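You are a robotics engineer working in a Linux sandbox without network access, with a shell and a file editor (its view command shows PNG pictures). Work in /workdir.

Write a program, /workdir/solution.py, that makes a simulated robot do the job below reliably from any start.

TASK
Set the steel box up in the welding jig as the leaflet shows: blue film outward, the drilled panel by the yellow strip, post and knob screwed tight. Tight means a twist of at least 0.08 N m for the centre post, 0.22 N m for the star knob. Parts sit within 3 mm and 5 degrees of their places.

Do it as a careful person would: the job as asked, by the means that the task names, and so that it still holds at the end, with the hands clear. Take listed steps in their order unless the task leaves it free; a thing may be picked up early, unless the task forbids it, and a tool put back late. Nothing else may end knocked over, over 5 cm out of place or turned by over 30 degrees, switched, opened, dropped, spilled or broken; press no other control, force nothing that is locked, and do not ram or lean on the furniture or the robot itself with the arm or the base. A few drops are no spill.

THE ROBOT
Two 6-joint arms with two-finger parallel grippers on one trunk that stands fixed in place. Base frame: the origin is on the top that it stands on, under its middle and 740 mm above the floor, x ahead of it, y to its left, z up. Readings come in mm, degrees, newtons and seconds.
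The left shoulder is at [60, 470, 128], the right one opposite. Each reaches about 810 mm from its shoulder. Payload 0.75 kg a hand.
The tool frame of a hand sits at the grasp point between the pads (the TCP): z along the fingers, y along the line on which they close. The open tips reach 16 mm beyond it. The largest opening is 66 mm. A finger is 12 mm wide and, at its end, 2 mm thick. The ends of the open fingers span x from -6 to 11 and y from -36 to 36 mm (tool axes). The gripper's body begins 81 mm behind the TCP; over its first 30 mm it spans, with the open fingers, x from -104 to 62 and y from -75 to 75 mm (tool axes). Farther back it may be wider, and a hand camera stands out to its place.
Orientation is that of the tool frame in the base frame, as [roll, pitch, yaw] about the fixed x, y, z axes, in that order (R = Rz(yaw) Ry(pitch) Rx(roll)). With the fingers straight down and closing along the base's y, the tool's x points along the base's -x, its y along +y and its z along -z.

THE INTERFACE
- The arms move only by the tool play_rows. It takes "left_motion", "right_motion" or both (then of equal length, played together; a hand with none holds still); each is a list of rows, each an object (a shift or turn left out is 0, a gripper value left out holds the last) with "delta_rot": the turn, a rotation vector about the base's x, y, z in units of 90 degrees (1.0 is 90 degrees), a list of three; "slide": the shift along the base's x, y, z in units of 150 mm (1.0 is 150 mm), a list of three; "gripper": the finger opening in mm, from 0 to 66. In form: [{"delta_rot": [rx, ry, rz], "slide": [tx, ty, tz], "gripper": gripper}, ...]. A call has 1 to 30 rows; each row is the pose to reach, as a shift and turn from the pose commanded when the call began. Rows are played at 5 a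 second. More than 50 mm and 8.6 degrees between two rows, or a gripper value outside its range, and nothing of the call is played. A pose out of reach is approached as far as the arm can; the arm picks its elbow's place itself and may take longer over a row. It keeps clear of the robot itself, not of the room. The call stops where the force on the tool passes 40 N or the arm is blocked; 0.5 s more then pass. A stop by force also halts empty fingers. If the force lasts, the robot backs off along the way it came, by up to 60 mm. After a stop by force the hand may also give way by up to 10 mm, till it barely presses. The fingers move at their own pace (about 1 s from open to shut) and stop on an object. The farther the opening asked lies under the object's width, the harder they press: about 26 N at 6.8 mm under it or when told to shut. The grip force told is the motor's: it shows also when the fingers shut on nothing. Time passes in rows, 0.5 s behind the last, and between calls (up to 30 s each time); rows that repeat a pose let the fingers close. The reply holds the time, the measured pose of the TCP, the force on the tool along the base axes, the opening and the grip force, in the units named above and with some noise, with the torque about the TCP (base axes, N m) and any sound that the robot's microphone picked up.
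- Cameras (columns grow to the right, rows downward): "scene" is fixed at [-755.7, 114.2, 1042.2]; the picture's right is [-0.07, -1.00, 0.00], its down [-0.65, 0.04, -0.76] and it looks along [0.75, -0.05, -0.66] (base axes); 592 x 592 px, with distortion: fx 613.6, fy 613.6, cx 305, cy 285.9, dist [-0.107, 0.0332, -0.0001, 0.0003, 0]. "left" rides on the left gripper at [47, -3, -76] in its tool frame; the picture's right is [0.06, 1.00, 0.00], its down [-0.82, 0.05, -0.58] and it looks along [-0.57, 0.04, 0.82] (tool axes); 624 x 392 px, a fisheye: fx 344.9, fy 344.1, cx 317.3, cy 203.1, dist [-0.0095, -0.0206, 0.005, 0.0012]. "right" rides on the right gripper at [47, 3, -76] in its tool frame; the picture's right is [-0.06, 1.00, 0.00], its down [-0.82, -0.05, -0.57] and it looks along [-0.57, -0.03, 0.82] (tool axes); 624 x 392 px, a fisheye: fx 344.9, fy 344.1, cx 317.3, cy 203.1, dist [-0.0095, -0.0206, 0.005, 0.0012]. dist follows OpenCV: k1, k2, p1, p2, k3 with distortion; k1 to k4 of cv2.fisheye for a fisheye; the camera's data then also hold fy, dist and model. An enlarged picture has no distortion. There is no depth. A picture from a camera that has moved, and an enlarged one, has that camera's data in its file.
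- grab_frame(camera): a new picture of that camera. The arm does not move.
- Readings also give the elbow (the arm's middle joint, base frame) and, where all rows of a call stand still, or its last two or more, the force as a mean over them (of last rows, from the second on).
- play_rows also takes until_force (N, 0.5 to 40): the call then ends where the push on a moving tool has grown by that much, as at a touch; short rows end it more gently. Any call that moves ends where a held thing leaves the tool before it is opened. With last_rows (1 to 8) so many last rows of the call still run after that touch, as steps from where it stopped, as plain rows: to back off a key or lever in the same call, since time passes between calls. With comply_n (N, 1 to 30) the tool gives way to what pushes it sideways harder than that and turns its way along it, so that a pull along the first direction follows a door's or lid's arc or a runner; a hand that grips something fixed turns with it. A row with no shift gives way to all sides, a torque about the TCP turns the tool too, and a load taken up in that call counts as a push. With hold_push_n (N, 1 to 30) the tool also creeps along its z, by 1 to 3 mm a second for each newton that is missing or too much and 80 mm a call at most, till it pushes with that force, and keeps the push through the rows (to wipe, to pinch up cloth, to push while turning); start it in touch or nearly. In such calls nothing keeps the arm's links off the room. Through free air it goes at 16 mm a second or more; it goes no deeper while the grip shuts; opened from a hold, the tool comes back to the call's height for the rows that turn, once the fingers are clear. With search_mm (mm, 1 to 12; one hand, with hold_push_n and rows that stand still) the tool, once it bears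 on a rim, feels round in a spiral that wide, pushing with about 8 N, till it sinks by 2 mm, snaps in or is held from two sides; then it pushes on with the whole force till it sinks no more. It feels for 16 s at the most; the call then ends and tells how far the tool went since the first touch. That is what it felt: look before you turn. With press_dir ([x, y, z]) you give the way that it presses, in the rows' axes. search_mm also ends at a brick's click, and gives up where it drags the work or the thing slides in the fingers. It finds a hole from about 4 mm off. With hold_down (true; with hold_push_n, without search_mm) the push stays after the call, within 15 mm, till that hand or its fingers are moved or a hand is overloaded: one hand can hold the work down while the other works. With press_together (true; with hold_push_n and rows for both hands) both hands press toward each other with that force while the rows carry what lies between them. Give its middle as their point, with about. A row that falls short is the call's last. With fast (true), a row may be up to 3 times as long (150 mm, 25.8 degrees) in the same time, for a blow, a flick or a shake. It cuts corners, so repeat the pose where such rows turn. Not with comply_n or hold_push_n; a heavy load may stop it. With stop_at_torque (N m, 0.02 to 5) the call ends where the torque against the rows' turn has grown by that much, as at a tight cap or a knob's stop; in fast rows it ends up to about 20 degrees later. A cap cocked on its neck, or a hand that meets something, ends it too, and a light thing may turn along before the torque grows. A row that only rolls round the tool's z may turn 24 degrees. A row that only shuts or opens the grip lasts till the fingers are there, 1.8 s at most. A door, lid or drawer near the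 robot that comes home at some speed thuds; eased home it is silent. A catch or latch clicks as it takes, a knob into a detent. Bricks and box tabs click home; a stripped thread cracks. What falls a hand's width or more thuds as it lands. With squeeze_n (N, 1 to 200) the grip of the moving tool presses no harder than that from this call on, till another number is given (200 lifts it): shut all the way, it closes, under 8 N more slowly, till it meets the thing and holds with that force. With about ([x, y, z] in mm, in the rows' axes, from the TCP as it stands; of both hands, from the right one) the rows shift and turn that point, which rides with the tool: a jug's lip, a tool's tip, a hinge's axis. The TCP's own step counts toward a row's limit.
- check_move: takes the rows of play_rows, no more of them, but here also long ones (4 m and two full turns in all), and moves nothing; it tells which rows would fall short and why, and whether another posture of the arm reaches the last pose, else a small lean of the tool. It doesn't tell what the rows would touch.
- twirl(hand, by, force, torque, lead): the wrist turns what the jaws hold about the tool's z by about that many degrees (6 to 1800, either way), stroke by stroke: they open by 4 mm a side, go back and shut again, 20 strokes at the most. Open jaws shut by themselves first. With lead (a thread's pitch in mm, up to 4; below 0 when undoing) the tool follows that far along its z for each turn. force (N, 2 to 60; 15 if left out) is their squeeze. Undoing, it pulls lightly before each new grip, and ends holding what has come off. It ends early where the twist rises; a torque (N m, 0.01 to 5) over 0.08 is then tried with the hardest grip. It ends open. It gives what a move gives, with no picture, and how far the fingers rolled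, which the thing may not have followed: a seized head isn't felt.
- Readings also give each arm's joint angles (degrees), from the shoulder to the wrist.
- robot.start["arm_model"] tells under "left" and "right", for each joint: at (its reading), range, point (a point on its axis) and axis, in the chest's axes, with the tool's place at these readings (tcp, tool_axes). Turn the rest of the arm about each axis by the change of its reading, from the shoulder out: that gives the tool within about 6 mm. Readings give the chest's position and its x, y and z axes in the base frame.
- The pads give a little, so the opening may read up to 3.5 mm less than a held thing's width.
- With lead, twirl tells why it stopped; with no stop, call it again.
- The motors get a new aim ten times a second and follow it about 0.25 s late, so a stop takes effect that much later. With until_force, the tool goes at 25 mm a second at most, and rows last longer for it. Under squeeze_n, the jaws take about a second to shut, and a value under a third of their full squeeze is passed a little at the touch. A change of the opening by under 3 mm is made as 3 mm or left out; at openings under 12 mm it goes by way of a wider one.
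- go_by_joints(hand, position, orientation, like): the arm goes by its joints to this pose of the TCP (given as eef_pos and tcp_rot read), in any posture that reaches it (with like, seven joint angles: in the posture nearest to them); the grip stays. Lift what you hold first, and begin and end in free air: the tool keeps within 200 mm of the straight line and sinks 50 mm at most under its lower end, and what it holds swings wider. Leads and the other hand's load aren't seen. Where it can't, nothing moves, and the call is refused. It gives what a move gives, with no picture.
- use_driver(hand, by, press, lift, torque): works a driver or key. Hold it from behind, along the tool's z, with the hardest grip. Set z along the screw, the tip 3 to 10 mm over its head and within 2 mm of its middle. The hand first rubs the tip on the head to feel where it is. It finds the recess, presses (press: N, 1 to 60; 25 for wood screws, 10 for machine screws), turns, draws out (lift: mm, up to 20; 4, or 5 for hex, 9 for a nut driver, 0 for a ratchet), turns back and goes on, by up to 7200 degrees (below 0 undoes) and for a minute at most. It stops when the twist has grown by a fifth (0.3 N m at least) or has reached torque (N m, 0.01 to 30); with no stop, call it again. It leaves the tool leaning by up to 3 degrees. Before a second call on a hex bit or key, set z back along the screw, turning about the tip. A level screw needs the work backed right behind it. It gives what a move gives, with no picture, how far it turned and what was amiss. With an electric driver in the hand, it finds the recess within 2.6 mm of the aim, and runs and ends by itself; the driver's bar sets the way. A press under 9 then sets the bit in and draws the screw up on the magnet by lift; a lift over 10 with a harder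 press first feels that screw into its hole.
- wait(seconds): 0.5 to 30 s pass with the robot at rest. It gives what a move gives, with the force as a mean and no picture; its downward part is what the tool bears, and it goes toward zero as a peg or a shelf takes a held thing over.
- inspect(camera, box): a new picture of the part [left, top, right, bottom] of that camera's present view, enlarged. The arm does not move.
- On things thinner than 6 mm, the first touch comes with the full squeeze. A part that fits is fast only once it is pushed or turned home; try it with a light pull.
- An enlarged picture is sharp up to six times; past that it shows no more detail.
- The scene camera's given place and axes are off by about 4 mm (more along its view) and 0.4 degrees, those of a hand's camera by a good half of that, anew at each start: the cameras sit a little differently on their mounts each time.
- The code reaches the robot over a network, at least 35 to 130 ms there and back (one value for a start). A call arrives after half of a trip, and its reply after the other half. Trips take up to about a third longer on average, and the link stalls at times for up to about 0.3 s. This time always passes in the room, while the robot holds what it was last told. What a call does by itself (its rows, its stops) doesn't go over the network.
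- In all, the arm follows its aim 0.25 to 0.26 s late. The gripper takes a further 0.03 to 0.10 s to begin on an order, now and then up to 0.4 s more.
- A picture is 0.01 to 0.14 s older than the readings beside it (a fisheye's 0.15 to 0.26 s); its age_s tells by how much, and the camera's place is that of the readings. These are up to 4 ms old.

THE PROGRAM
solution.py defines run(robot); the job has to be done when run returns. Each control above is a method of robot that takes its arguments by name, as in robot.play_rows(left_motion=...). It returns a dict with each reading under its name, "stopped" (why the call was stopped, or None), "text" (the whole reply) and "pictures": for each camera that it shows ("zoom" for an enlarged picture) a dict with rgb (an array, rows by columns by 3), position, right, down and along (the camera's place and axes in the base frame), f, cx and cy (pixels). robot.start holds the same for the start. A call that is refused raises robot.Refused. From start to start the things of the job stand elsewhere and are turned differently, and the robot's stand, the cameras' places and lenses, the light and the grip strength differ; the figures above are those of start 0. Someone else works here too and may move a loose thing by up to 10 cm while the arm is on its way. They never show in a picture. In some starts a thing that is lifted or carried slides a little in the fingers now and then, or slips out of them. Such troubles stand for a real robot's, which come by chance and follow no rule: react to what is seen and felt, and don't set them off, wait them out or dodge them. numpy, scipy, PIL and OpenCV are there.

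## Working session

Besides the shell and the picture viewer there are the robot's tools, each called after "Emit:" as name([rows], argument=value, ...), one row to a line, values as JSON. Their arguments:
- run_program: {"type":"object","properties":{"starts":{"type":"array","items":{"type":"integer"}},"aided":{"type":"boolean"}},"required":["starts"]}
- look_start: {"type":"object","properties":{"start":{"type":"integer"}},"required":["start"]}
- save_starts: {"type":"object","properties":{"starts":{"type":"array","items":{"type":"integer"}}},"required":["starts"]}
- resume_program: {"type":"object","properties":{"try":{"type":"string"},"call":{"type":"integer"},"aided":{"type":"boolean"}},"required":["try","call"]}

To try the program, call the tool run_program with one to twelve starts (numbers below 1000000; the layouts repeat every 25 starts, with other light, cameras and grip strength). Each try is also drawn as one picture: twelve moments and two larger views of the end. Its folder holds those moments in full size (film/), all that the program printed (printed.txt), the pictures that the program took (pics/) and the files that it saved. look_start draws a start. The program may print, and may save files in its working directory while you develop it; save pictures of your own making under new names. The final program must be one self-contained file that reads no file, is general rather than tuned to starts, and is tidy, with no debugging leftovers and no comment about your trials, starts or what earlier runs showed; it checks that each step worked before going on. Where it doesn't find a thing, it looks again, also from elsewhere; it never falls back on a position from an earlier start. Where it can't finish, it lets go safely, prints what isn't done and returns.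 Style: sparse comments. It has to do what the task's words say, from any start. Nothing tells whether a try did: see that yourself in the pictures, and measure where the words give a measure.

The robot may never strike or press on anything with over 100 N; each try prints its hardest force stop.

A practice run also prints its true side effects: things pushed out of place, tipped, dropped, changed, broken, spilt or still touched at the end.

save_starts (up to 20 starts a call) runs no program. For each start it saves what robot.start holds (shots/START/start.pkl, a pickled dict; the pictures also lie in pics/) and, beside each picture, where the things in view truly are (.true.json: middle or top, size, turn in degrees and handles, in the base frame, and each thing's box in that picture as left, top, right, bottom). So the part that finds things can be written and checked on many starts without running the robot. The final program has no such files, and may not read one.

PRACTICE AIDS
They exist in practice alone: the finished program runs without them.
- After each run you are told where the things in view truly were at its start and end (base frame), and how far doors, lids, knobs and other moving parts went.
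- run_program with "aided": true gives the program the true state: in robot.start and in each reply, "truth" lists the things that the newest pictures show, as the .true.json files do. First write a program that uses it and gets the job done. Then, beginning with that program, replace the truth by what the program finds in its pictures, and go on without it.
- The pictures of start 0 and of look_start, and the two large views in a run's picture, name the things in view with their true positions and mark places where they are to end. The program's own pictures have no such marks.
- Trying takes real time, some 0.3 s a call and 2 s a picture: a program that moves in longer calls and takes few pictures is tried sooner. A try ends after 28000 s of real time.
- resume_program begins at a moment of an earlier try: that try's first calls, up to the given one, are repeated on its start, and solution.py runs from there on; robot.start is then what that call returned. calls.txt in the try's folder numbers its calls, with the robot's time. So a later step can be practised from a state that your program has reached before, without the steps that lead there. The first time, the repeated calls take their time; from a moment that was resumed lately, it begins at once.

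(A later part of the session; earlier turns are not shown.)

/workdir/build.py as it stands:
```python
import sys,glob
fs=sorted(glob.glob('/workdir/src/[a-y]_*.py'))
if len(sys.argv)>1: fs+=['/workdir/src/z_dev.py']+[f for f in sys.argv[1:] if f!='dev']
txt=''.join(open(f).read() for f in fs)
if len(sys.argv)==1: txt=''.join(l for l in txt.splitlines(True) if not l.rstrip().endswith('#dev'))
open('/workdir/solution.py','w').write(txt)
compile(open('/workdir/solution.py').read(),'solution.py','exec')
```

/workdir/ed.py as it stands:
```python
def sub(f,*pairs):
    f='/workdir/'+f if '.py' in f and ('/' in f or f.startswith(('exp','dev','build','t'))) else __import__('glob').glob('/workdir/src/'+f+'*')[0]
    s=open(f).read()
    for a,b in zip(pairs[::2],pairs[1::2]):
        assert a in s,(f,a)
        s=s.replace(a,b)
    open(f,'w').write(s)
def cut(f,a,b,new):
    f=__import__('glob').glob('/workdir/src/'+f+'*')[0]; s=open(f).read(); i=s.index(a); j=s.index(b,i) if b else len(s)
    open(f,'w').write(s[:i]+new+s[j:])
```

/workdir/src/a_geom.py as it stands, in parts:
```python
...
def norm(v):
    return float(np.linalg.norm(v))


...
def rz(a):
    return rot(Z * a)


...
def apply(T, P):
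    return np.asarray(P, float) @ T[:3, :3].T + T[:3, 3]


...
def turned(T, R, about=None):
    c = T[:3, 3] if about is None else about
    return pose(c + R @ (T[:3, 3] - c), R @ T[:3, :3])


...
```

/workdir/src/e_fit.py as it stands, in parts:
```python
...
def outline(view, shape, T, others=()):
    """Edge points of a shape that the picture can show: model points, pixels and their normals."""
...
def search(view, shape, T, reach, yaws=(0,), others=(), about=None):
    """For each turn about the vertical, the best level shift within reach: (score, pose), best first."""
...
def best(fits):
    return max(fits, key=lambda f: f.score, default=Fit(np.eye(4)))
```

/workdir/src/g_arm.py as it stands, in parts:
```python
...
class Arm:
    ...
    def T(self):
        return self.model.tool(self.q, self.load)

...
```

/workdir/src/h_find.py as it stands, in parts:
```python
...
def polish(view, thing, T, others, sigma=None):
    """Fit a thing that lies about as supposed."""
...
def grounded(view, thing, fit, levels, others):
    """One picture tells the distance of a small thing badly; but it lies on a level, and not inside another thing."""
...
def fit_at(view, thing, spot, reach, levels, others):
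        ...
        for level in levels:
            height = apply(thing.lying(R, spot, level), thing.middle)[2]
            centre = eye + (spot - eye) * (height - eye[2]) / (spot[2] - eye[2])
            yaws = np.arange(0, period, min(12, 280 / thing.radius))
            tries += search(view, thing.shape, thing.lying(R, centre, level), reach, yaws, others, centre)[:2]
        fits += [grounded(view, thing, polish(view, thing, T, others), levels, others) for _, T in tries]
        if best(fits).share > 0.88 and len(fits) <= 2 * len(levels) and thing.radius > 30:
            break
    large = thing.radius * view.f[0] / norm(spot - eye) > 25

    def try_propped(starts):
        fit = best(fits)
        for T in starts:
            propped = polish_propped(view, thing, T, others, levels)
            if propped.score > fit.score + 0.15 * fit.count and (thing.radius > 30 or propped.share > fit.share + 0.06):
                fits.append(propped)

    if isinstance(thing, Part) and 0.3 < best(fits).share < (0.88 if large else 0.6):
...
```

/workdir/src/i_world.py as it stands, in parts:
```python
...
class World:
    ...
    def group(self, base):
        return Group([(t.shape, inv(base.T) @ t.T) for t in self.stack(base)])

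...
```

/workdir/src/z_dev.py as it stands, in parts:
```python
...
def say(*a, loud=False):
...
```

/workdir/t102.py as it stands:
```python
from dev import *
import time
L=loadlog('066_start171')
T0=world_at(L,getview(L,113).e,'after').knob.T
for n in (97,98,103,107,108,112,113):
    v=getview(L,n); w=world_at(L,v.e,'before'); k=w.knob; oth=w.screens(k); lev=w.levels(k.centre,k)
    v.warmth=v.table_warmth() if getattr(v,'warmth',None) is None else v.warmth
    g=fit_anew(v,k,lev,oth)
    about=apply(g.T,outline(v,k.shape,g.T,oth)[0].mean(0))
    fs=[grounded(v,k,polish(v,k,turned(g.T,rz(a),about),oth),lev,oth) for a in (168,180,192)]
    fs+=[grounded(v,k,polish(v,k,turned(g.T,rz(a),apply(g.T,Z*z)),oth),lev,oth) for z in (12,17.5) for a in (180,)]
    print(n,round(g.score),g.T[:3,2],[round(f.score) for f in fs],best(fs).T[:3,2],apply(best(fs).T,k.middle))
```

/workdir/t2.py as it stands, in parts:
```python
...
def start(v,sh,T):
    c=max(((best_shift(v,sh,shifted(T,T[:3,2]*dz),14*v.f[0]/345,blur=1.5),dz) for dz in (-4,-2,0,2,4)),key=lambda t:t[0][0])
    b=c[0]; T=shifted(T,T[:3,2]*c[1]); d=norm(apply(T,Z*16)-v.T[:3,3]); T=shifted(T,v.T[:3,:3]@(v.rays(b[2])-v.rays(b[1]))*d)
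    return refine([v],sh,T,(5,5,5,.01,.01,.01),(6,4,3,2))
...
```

```bash
cd /workdir; python3 - <<'E'
from ed import *
sub('h_find', """    large = thing.radius * view.f[0] / norm(spot - eye) > 25
""", """    T = best(fits).T
    if thing.radius < 30 and abs(T[2, 2]) < 0.7:
        # Seen along its axis, it looks much the same from either end.
        middle = apply(T, outline(view, thing.shape, T)[0].mean(0))
        turns = (polish(view, thing, turned(T, rz(yaw), middle), others) for yaw in (168, 180, 192))
        fits += [grounded(view, thing, fit, levels, others) for fit in turns]
    large = thing.radius * view.f[0] / norm(spot - eye) > 25
""")
E
python3 t102.py; grep -l "washer cannot be taken" runs/0[4-6]*/say.txt | xargs grep -c "washer cannot be taken"; grep -l "knob cannot be taken" runs/0[4-6]*/say.txt | xargs grep -c "knob cannot be taken"; grep -n "^def new_\|new_disc(" src/*.py; cat src/b_kin.py | head -60
```

```text
97 95 [-0.27  0.96 -0.  ] [37, 93, 94, -95, 97] [ 0.22 -0.98 -0.  ] [701.28 211.78  17.49]
98 53 [ 0.2  -0.98 -0.  ] [-121, -119, -130, -119, 40] [-0.19  0.98 -0.01] [703.27 201.04  17.58]
103 36 [ 0.21 -0.98  0.  ] [-92, -93, -109, -94, 28] [-0.22  0.98 -0.  ] [704.57 198.6   17.15]
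107 104 [ 0.22 -0.97 -0.  ] [-69, -72, -60, -73, 93] [-0.25  0.97 -0.01] [703.61 200.67  17.52]
108 45 [ 0.21 -0.98 -0.  ] [-130, -127, -132, -129, 17] [-0.21  0.98 -0.01] [703.73 200.68  17.57]
112 113 [ 0.22 -0.97  0.  ] [-61, -65, -67, -63, 89] [-0.25  0.97  0.  ] [704.43 198.96  16.82]
113 91 [ 0.22 -0.98  0.  ] [-85, -34, -28, 68, 67] [-0.24  0.97  0.01] [704.38 199.15  17.73]
runs/042_start92/say.txt:11
runs/047_start73/say.txt:1
runs/053_start139/say.txt:1
runs/054_start150/say.txt:11
runs/043_start46/say.txt:1
runs/046_start46/say.txt:1
runs/046_start64/say.txt:1
runs/053_start146/say.txt:1
runs/066_start171/say.txt:3
src/d_things.py:90:def new_post():
src/d_things.py:95:def new_disc(name, colour, mass, outer, mouth, height):
src/d_things.py:103:def new_block():
src/d_things.py:115:def new_cover():
src/d_things.py:121:def new_knob():
src/i_world.py:52:        self.ring = new_disc("purge ring", "ochre", 0.1, 21, 10.45, 14)
src/i_world.py:53:        self.washer = new_disc("washer", "white", 0.02, 15, 5.85, 10)


UPPER, FORE, HAND = 305.85, 300.0, 199.7
CRANK = 11.23
# The first two joints are held to where the left arm clears its own base.
LOW = vec(-76, -45, 17, -175, 8, -175)
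HIGH = vec(62, 70 + CRANK, 178 - CRANK, 175, 126, 175)
AXES = (Z, Y, Y, Z, Y, Z)
LINKS = (0, UPPER, FORE, 0, 0, HAND)


def chain(q, shoulder):
    """Joint points, joint axes and the tool's pose."""
    R, p, points, axes = np.eye(3), shoulder, [], []
    for a, axis, length in zip(q, AXES, LINKS):
        points.append(p)
        axes.append(R @ axis)
        R = R @ rot(axis * a)
        p = p + R[:, 2] * length
    return np.array(points), np.array(axes), pose(p, R)


def forward(q, shoulder):
    return chain(q, shoulder)[2]


def backward(T, shoulder, clamp=False):
    """Elbow-up joint angles for a tool pose, or None where it is too far."""
    w = T[:3, 3] - HAND * T[:3, 2] - shoulder
    d = float(np.clip(norm(w), 60, UPPER + FORE - 0.5))
    if d != norm(w) and not clamp:
        return None
    bend = math.degrees(math.acos((d * d - UPPER ** 2 - FORE ** 2) / (2 * UPPER * FORE)))
    lift = angle(w, Z) - math.degrees(math.acos((d * d + UPPER ** 2 - FORE ** 2) / (2 * UPPER * d)))
    M = (rz(heading(w)) @ rot(Y * (lift + bend))).T @ T[:3, :3]
    return vec(heading(w), lift, bend, heading(M[:, 2]), angle(M[:, 2], Z), heading((-M[2, 0], M[2, 1])))


def downward(yaw, lean=0.0, toward=0.0):
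    """Tool axes with the camera looking along yaw and the fingers leaning toward a heading."""
    return rot(rz(toward) @ Y * -lean) @ rz(yaw) @ np.diag([-1.0, 1.0, -1.0])
```

```bash
cd /workdir; python3 - <<'E'
import glob,re,math,collections
out={}
for f in sorted(glob.glob('runs/0[3-6]*/say.txt')):
    st=f.split('start')[1].split('/')[0]
    for l in open(f):
        m=re.search(r'(?:review|found) (washer|purge ring|star knob|centre post)\((-?\d+),(-?\d+),([\d.]+)',l)
        if m:
            x,y=int(m.group(2)),int(m.group(3)); d=math.hypot(x-60,y-470)
            k=(st,m.group(1))
            out.setdefault(k,[]).append((d,x,y))
r=sorted(((sorted(v)[len(v)*3//4 if len(v)>3 else -1],k) for k,v in out.items()),reverse=True)
for (d,x,y),k in r[:25]: print(k,round(d),x,y)
print(len({k[0] for k in out}))
E
grep -n "washer" runs/054_start150/say.txt | tail -12 | cut -c1-160; grep -n "washer" runs/042_start92/say.txt | tail -5 | cut -c1-160; sed -n '/^FINGER/,/^def make_fingertips/p' src/d_parts.py src/i_world.py src/c_shape.py | head -80
```

```text
('139', 'washer') 864 863 152
('8', 'washer') 863 808 901
('55', 'washer') 829 456 -258
('48', 'purge ring') 796 836 292
('150', 'washer') 788 837 340
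('92', 'washer') 768 785 217
('136', 'washer') 760 801 303
('142', 'washer') 759 778 223
('42', 'washer') 758 777 225
('17', 'washer') 757 776 223
('67', 'washer') 756 776 226
('167', 'washer') 755 775 226
('61', 'washer') 744 785 302
('161', 'washer') 744 785 302
('36', 'washer') 742 783 301
('86', 'washer') 741 782 303
('172', 'purge ring') 727 780 370
('47', 'purge ring') 727 780 371
('97', 'purge ring') 727 780 372
('22', 'purge ring') 726 779 372
('122', 'purge ring') 726 779 372
('147', 'purge ring') 726 779 373
('50', 'washer') 725 774 346
('72', 'purge ring') 725 778 372
('175', 'washer') 725 774 347
161
511:1394 v136 review washer(835,339,4.4 t0 y0) 0.88 139 [1.2 0.7 0.1 -0.0 -0.3 -0.0]
513:1412 v137 review washer(837,340,4.4 t0 y0) 0.89 140 [-0.4 -0.1 0.7 0.1 -0.1 0.0]
514:1412 v137 TROUBLE the washer cannot be taken where it lies
519:1442 v140 found washer(835,339,4.4 t0 y0)
521:1461 v141 review washer(835,339,4.4 t0 y0) 0.87 138 [1.5 0.0 0.1 -0.0 -0.4 -0.0]
523:1478 v142 review washer(837,340,4.5 t0 y0) 0.90 141 [-0.9 0.2 0.6 0.1 -0.1 0.0]
524:1478 v142 TROUBLE the washer cannot be taken where it lies
529:1508 v145 found washer(836,340,4.4 t0 y0)
531:1526 v146 review washer(836,340,4.4 t0 y0) 0.86 136 [1.6 -0.2 0.1 -0.0 -0.4 -0.0]
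533:1544 v147 review washer(837,340,4.5 t0 y0) 0.94 147 [-1.2 0.2 0.6 -0.0 -0.1 -0.0]
534:1544 v147 TROUBLE the washer cannot be taken where it lies
539:1574 v150 found washer(835,339,4.4 t0 y0)
520:1298 v128 found washer(784,218,4.4 t0 y0)
521:1298 v128 TROUBLE the washer cannot be taken where it lies
526:1341 v131 found washer(785,217,4.4 t0 y-0)
527:1341 v131 TROUBLE the washer cannot be taken where it lies
532:1385 v134 found washer(785,218,4.4 t0 y0)
FINGER = np.vstack([loft([(16, -3, 7.2, 0, 2), (-2, -9, 13, 1.5, 10)], 4.5),
                    loft([(-7, -11, 15, 2, 12.5), (-38, -22, 26, 4, 27), (-66, -20, 22, 5, 27)], 9)])
PALM = np.vstack([loft([(-73, -27, 27, -78, 78), (-105, -30, 30, -78, 78)], 10),
                  loft([(-115, -30, 30, -30, 30), (-170, -35, 35, -35, 35)], 18),
                  loft([(-81, -104, -55, -24, 24), (-135, -104, -55, -24, 24)], 12),
                  loft([(-105, -45, -35, -15, 15), (-135, -45, -35, -15, 15)], 10),
                  loft([(-71, 48, 55, -12, 12), (-83, 39, 63, -12, 12), (-98, 30, 52, -12, 12)], 8)])
BETWEEN = with_radius(np.linspace((2, 0, 4), (2, 0, -66), 9), 6)
CORNERS = PALM[ConvexHull(PALM).vertices]
NIMBLE = 5.0


@functools.lru_cache(64)
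def hand_points(opening, give=0.0):
    """Balls that make up the hand; the fingers may come nearer to things than the rest."""
    finger = FINGER + Y * opening / 2
    return np.vstack([with_radius(np.vstack([finger, finger * (1, -1, 1)]), -NIMBLE), with_radius(PALM, -give)])


class World:
    """What is known to stand on the table."""

    def __init__(self, shoulder):
        self.shoulder = shoulder
        trunk, feet, (x, y) = Shape(), Shape(), shoulder[:2]
        trunk.drums += [(0, 0, 50, 0, 110)]
        trunk.slabs += [(pose((-105, 0, 392), rot(Y * -17.8)), vec(26, 26, 325))]
        feet.drums += [(x, side * y, r, 0, height) for side in (1, -1) for r, height in ((105, 25), (62, 150))]
        self.trunk, self.feet = Thing("trunk", trunk, T=np.eye(4)), Thing("feet", feet, T=np.eye(4))
        self.jig, self.leaflet = Thing("jig", make_jig()), Thing("leaflet", make_leaflet())
        self.rack, self.board = Thing("panel rack", make_rack()), Thing("peg board", make_board(), "tan")
        self.post, self.cover, self.knob = new_post(), new_cover(), new_knob()
        self.ring = new_disc("purge ring", "ochre", 0.1, 21, 10.45, 14)
        self.washer = new_disc("washer", "white", 0.02, 15, 5.85, 10)
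        self.blocks = [new_block() for _ in range(4)]
        self.drilled, self.plain = Panel("drilled panel", 75, True), Panel("long panel", 75)
        self.short = [Panel("short panel", 50) for _ in range(2)]
        self.panels = [self.drilled, self.plain] + self.short
        self.parts = [self.post, self.ring, *self.blocks, *self.panels, self.cover, self.washer, self.knob]
        self.ground = [vec(x, y), vec(x, -y)]

    def known(self, *skip):
        things = [self.trunk, self.jig, self.leaflet, self.rack, self.board] + self.parts
        return [t for t in things if t.T is not None and t not in skip]

    def stack(self, base):
        """The jig or the rack, with the parts in it."""
        return [base] + [p for p in self.parts if p.base is base]

    def group(self, base):
        return Group([(t.shape, inv(base.T) @ t.T) for t in self.stack(base)])

    def move(self, base, T):
        D = T @ inv(base.T)
        for thing in self.stack(base):
            thing.T = D @ thing.T

    def rebase(self, T):
        """Change over to the frame in which the jig has this pose; each arm reckons in one of its own."""
        D = T @ inv(self.jig.T)
        for thing in [self.trunk, self.jig, self.leaflet, self.rack, self.board] + self.parts:
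            thing.T, thing.last = (None if U is None else D @ U for U in (thing.T, thing.last))

    def lose(self, thing):
        thing.last, thing.T, thing.base = thing.T, None, None
        thing.relaid = thing.fallen = False

    def free_slots(self):
        taken = [apply(inv(self.rack.T), p.centre)[0] for p in self.stack(self.rack)[1:]]
        return [pose((x, 0, 10), rz(90)) for x in RACK_SLOTS if all(abs(x - t) > 20 for t in taken)]

    def obstacles(self, *skip):
        return Obstacles(self.known(*skip), self.feet)

    def surroundings(self, part):
        """Everything, with the table at the height at which a part is seen to lie on it."""
        low = part.lowest(part.T)
        return Obstacles(self.known(), self.feet, max(low, -4) * (low < 2.5))

    def screens(self, *skip):
```

```bash
cd /workdir; python3 - <<'E'
import pickle
s=pickle.load(open('/workdir/shots/0/start.pkl','rb'))
print(s['arm_model']['left']['range'])
E
```

```text
[[-175.0, 175.0], [-104.0, 70.0], [0.0, 0.0], [2.0, 178.0], [-175.0, 175.0], [-105.0, 126.0], [-175.0, 175.0]]
```

```bash
cd /workdir; sed -n '/^def make_cover/,/^def /p' src/d_parts.py; cat src/z_dev.py | head -70; ls runs/066_start171; python3 - <<'E'
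import pickle
L=pickle.load(open('/workdir/runs/066_start171/log.pkl','rb'))
e=[e for e in L['log'] if e['kind']=='view'][-1]
print([k for k in e]); print(e.get('truth'))
E
```

```text
def make_cover():
    s = Shape(2.5)
    s.box((-77.2, -55.5, 8), (77.2, 55.5, 9.9))
    for side in (-1, 1):
        s.line((-77, side * 55.5, 0), (77, side * 55.5, 0), Y * side)
        s.boxes.append((vec(-77, side * 54.5 - 1, 0), vec(77, side * 54.5 + 1, 8)))
    s.step = 1.0
    s.rod(0, 0, 11.85, 9.9, 29.9)
    s.circle((0, 0, 30.2), 6.1)
    return s


def make_panel(half, drilled=False):


import pickle, time, traceback, sys
LOG = []
def wrap(a, period=360.0): return (a + period / 2) % period - period / 2
np.set_printoptions(precision=2, suppress=True, linewidth=200)
_look, _note = Arm.look, Arm.note
TAG = ['']; NOW = [0.0]; CELL = [None]; CALLS = [0]; TRUTH = []
_out = open('say.txt', 'w')
def _fmt(a):
    if isinstance(a, Thing): return a.name + ('(lost)' if a.T is None else '(%.0f,%.0f,%.1f t%.0f y%.0f)' % (*a.centre, angle(a.T[:3, 2], Z), heading(a.T[:3, 0])))
    if isinstance(a, np.ndarray): return '[' + ' '.join('%.1f' % v for v in a.ravel()) + ']'
    if isinstance(a, tuple): return ' '.join(map(_fmt, a))
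    if isinstance(a, float): return '%.2f' % a
    return str(a)
def say(*a, loud=False):
    s = '%.0f v%d ' % (NOW[0], sum(e['kind'] == 'view' for e in LOG) - 1) + _fmt(a)
    _out.write(s + '\n'); _out.flush()
    if loud: print(s)
    c = CELL[0]
    if c is not None:
        for e in LOG[::-1]:
            if e['kind'] == 'view':
                if c.held and e.get('tool') is not None and gap(e['tool'], c.arm.T)[0] < 0.5: c.held.T = c.arm.T @ inv(c.G)
                if abs(e['t'] - NOW[0]) < 0.01 or 'after' not in e: e['after'] = [None if t.T is None else t.T.copy() for t in allthings(c.world)]
                break
def allthings(w): return [w.jig, w.leaflet, w.rack, w.board] + w.parts
def keep(v, tag=None, arm=None):
    c = CELL[0]
    LOG.append(dict(kind='view', tag=tag or TAG[0], rgb=cv2.imencode('.png', v.rgb)[1], T=v.T, f=v.f, c=v.c, dist=v.dist, fisheye=v.fisheye, q=getattr(v, 'q', None), tool=getattr(v, 'tool', None),
                    given=getattr(v, 'given', None), opening=arm and arm.opening, t=NOW[0], load=arm and arm.load, G=c and c.G, held=c and c.held and c.world.parts.index(c.held),
                    before=c and [None if t.T is None else t.T.copy() for t in allthings(c.world)]))
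def _look2(self, *a, **k):
    v = _look(self, *a, **k); keep(v, None, self)
    return v
def _note2(self, r):
    _note(self, r); NOW[0] = r['t']
    if True:
        LOG.append(dict(kind='move', side=self.side, tag=TAG[0], t=r['t'], q=self.q, goal=getattr(self, 'goal', None), way=getattr(self, 'way', None), bias=getattr(self, 'bias', None), load=self.load,
                        T=self.T, F=r[self.side+'_force'], M=r[self.side+'_moment'], opening=self.opening, grip=r[self.side+'_grip_force'], stopped=r['stopped'], text=r['text']))
        if r['stopped'] or 'out of reach' in r['text'] or 'sound' in r['text'].lower(): say('REPLY', r['stopped'], ' | '.join(l for l in r['text'].splitlines() if not l.startswith(('left', 'right', 'chest', 't:')))[:400])
_send = Arm.send
def _send2(self, *a, **k):
    r = _send(self, *a, **k)
    if LOG[-1]['kind'] == 'move': LOG[-1]['aim'] = self.aim; LOG[-1]['rows'] = len(a[0])
    return r
Arm.look, Arm.note, Arm.send = _look2, _note2, _send2
_init = Scout.__init__
def _init2(self, *a):
    _init(self, *a); CELL[0] = self
Scout.__init__ = _init2
def dump(**k):
    c = CELL[0]
    pickle.dump(dict(log=LOG, x=c.arm.model.x, mount=c.arm.model.mount, jig=c.world.jig.T, end=[t.T for t in allthings(c.world)], **k), open('log.pkl', 'wb'))
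SEEN = []
def _watch(r):
    c = CELL[0]
    for t in r.get('truth', []):
        p = vec(*t['centre']); key = t['name']
        if c and c.held and norm(p - apply(c.arm.T @ inv(c.G), c.held.middle)) < 30 and key.split()[-1] == c.held.name.split()[-1]:
            if TAG[0] != 'screw': _out.write('   HELD %s %s y%.0f t%.0f\n' % (key, _fmt(p), t['yaw'], t['tilt']))
            continue
        same = [s for s in SEEN if s[0] == key]
        if not any(norm(s[1] - p) < 1.5 and abs(wrap(s[2] - t['yaw'])) < 2 and abs(s[3] - t['tilt']) < 2 for s in same):
            SEEN[:] = [s for s in SEEN if not (s[0] == key and norm(s[1] - p) < 15)] + [(key, p, t['yaw'], t['tilt'])]
            if TAG[0] not in ('calib', ''): _out.write('   TRUTH %s %s y%.0f t%.0f\n' % (key, _fmt(p), t['yaw'], t['tilt']))
    return r
class Spy:
    def __init__(s, robot): s.r = robot
    def __getattr__(s, k):
calls.txt
film
film.png
log.pkl
pics
printed.txt
say.txt
solution.py
['kind', 'tag', 'rgb', 'T', 'f', 'c', 'dist', 'fisheye', 'q', 'tool', 'given', 'opening', 't', 'load', 'G', 'held', 'before', 'after']
None
```

```bash
cd /workdir
python3 build.py; grep -n "#" solution.py | cut -c1-150; head -30 solution.py; python3 build.py dev
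```

```text
209:# The first two joints are held to where the left arm clears its own base.
618:    # A block the wrong way round still matches along its slot.
814:    # Each joint's tilt (6 x 3), its sag (6), the tool's shift (3), the camera's tilt (3), the jig's x, y and yaw.
1023:        # The robot passes over very small changes of the command; a slight roll makes it take them up.
1029:        # An almost straight elbow comes to rest anywhere, and its neighbours make up for it.
1287:    # A slight tilt of a small thing is more often a trick of the picture, the more so where its side is dark.
1321:        # Seen along its axis, it looks much the same from either end.
1853:                    # Where the fingers reach the table first, the part is let go that little above it.
2221:        # A panel shows the hand's camera little more than its edge, too little to tell a slide by.
2285:            # The outstretched arm strays by more than a small part allows.
2409:            # An end that lies too far out rides high on a corner foot of the jig, or slips askew past it.
2415:            # The higher lip rides on a panel.
2613:        # The fingers meet the knob between its lobes.
"""Sets the steel box up in the welding jig: post, purge ring, blocks, panels, cover, washer, star knob.

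Edge models of the things are fitted to the hand camera's pictures. The jig serves to calibrate the arm.
Lengths are in mm, angles in degrees; T is a pose as a 4 x 4 matrix, q a posture as six joint angles.
"""
import collections
import contextlib
import functools
import itertools
import math

import cv2
import numpy as np
from scipy.optimize import linear_sum_assignment
from scipy.spatial import ConvexHull
from scipy.spatial.transform import Rotation

X, Y, Z = np.eye(3)


def vec(*a):
    return np.array(a, float)


def unit(v):
    return v / (np.linalg.norm(v, axis=-1, keepdims=True) + 1e-12)


def norm(v):
    return float(np.linalg.norm(v))
```

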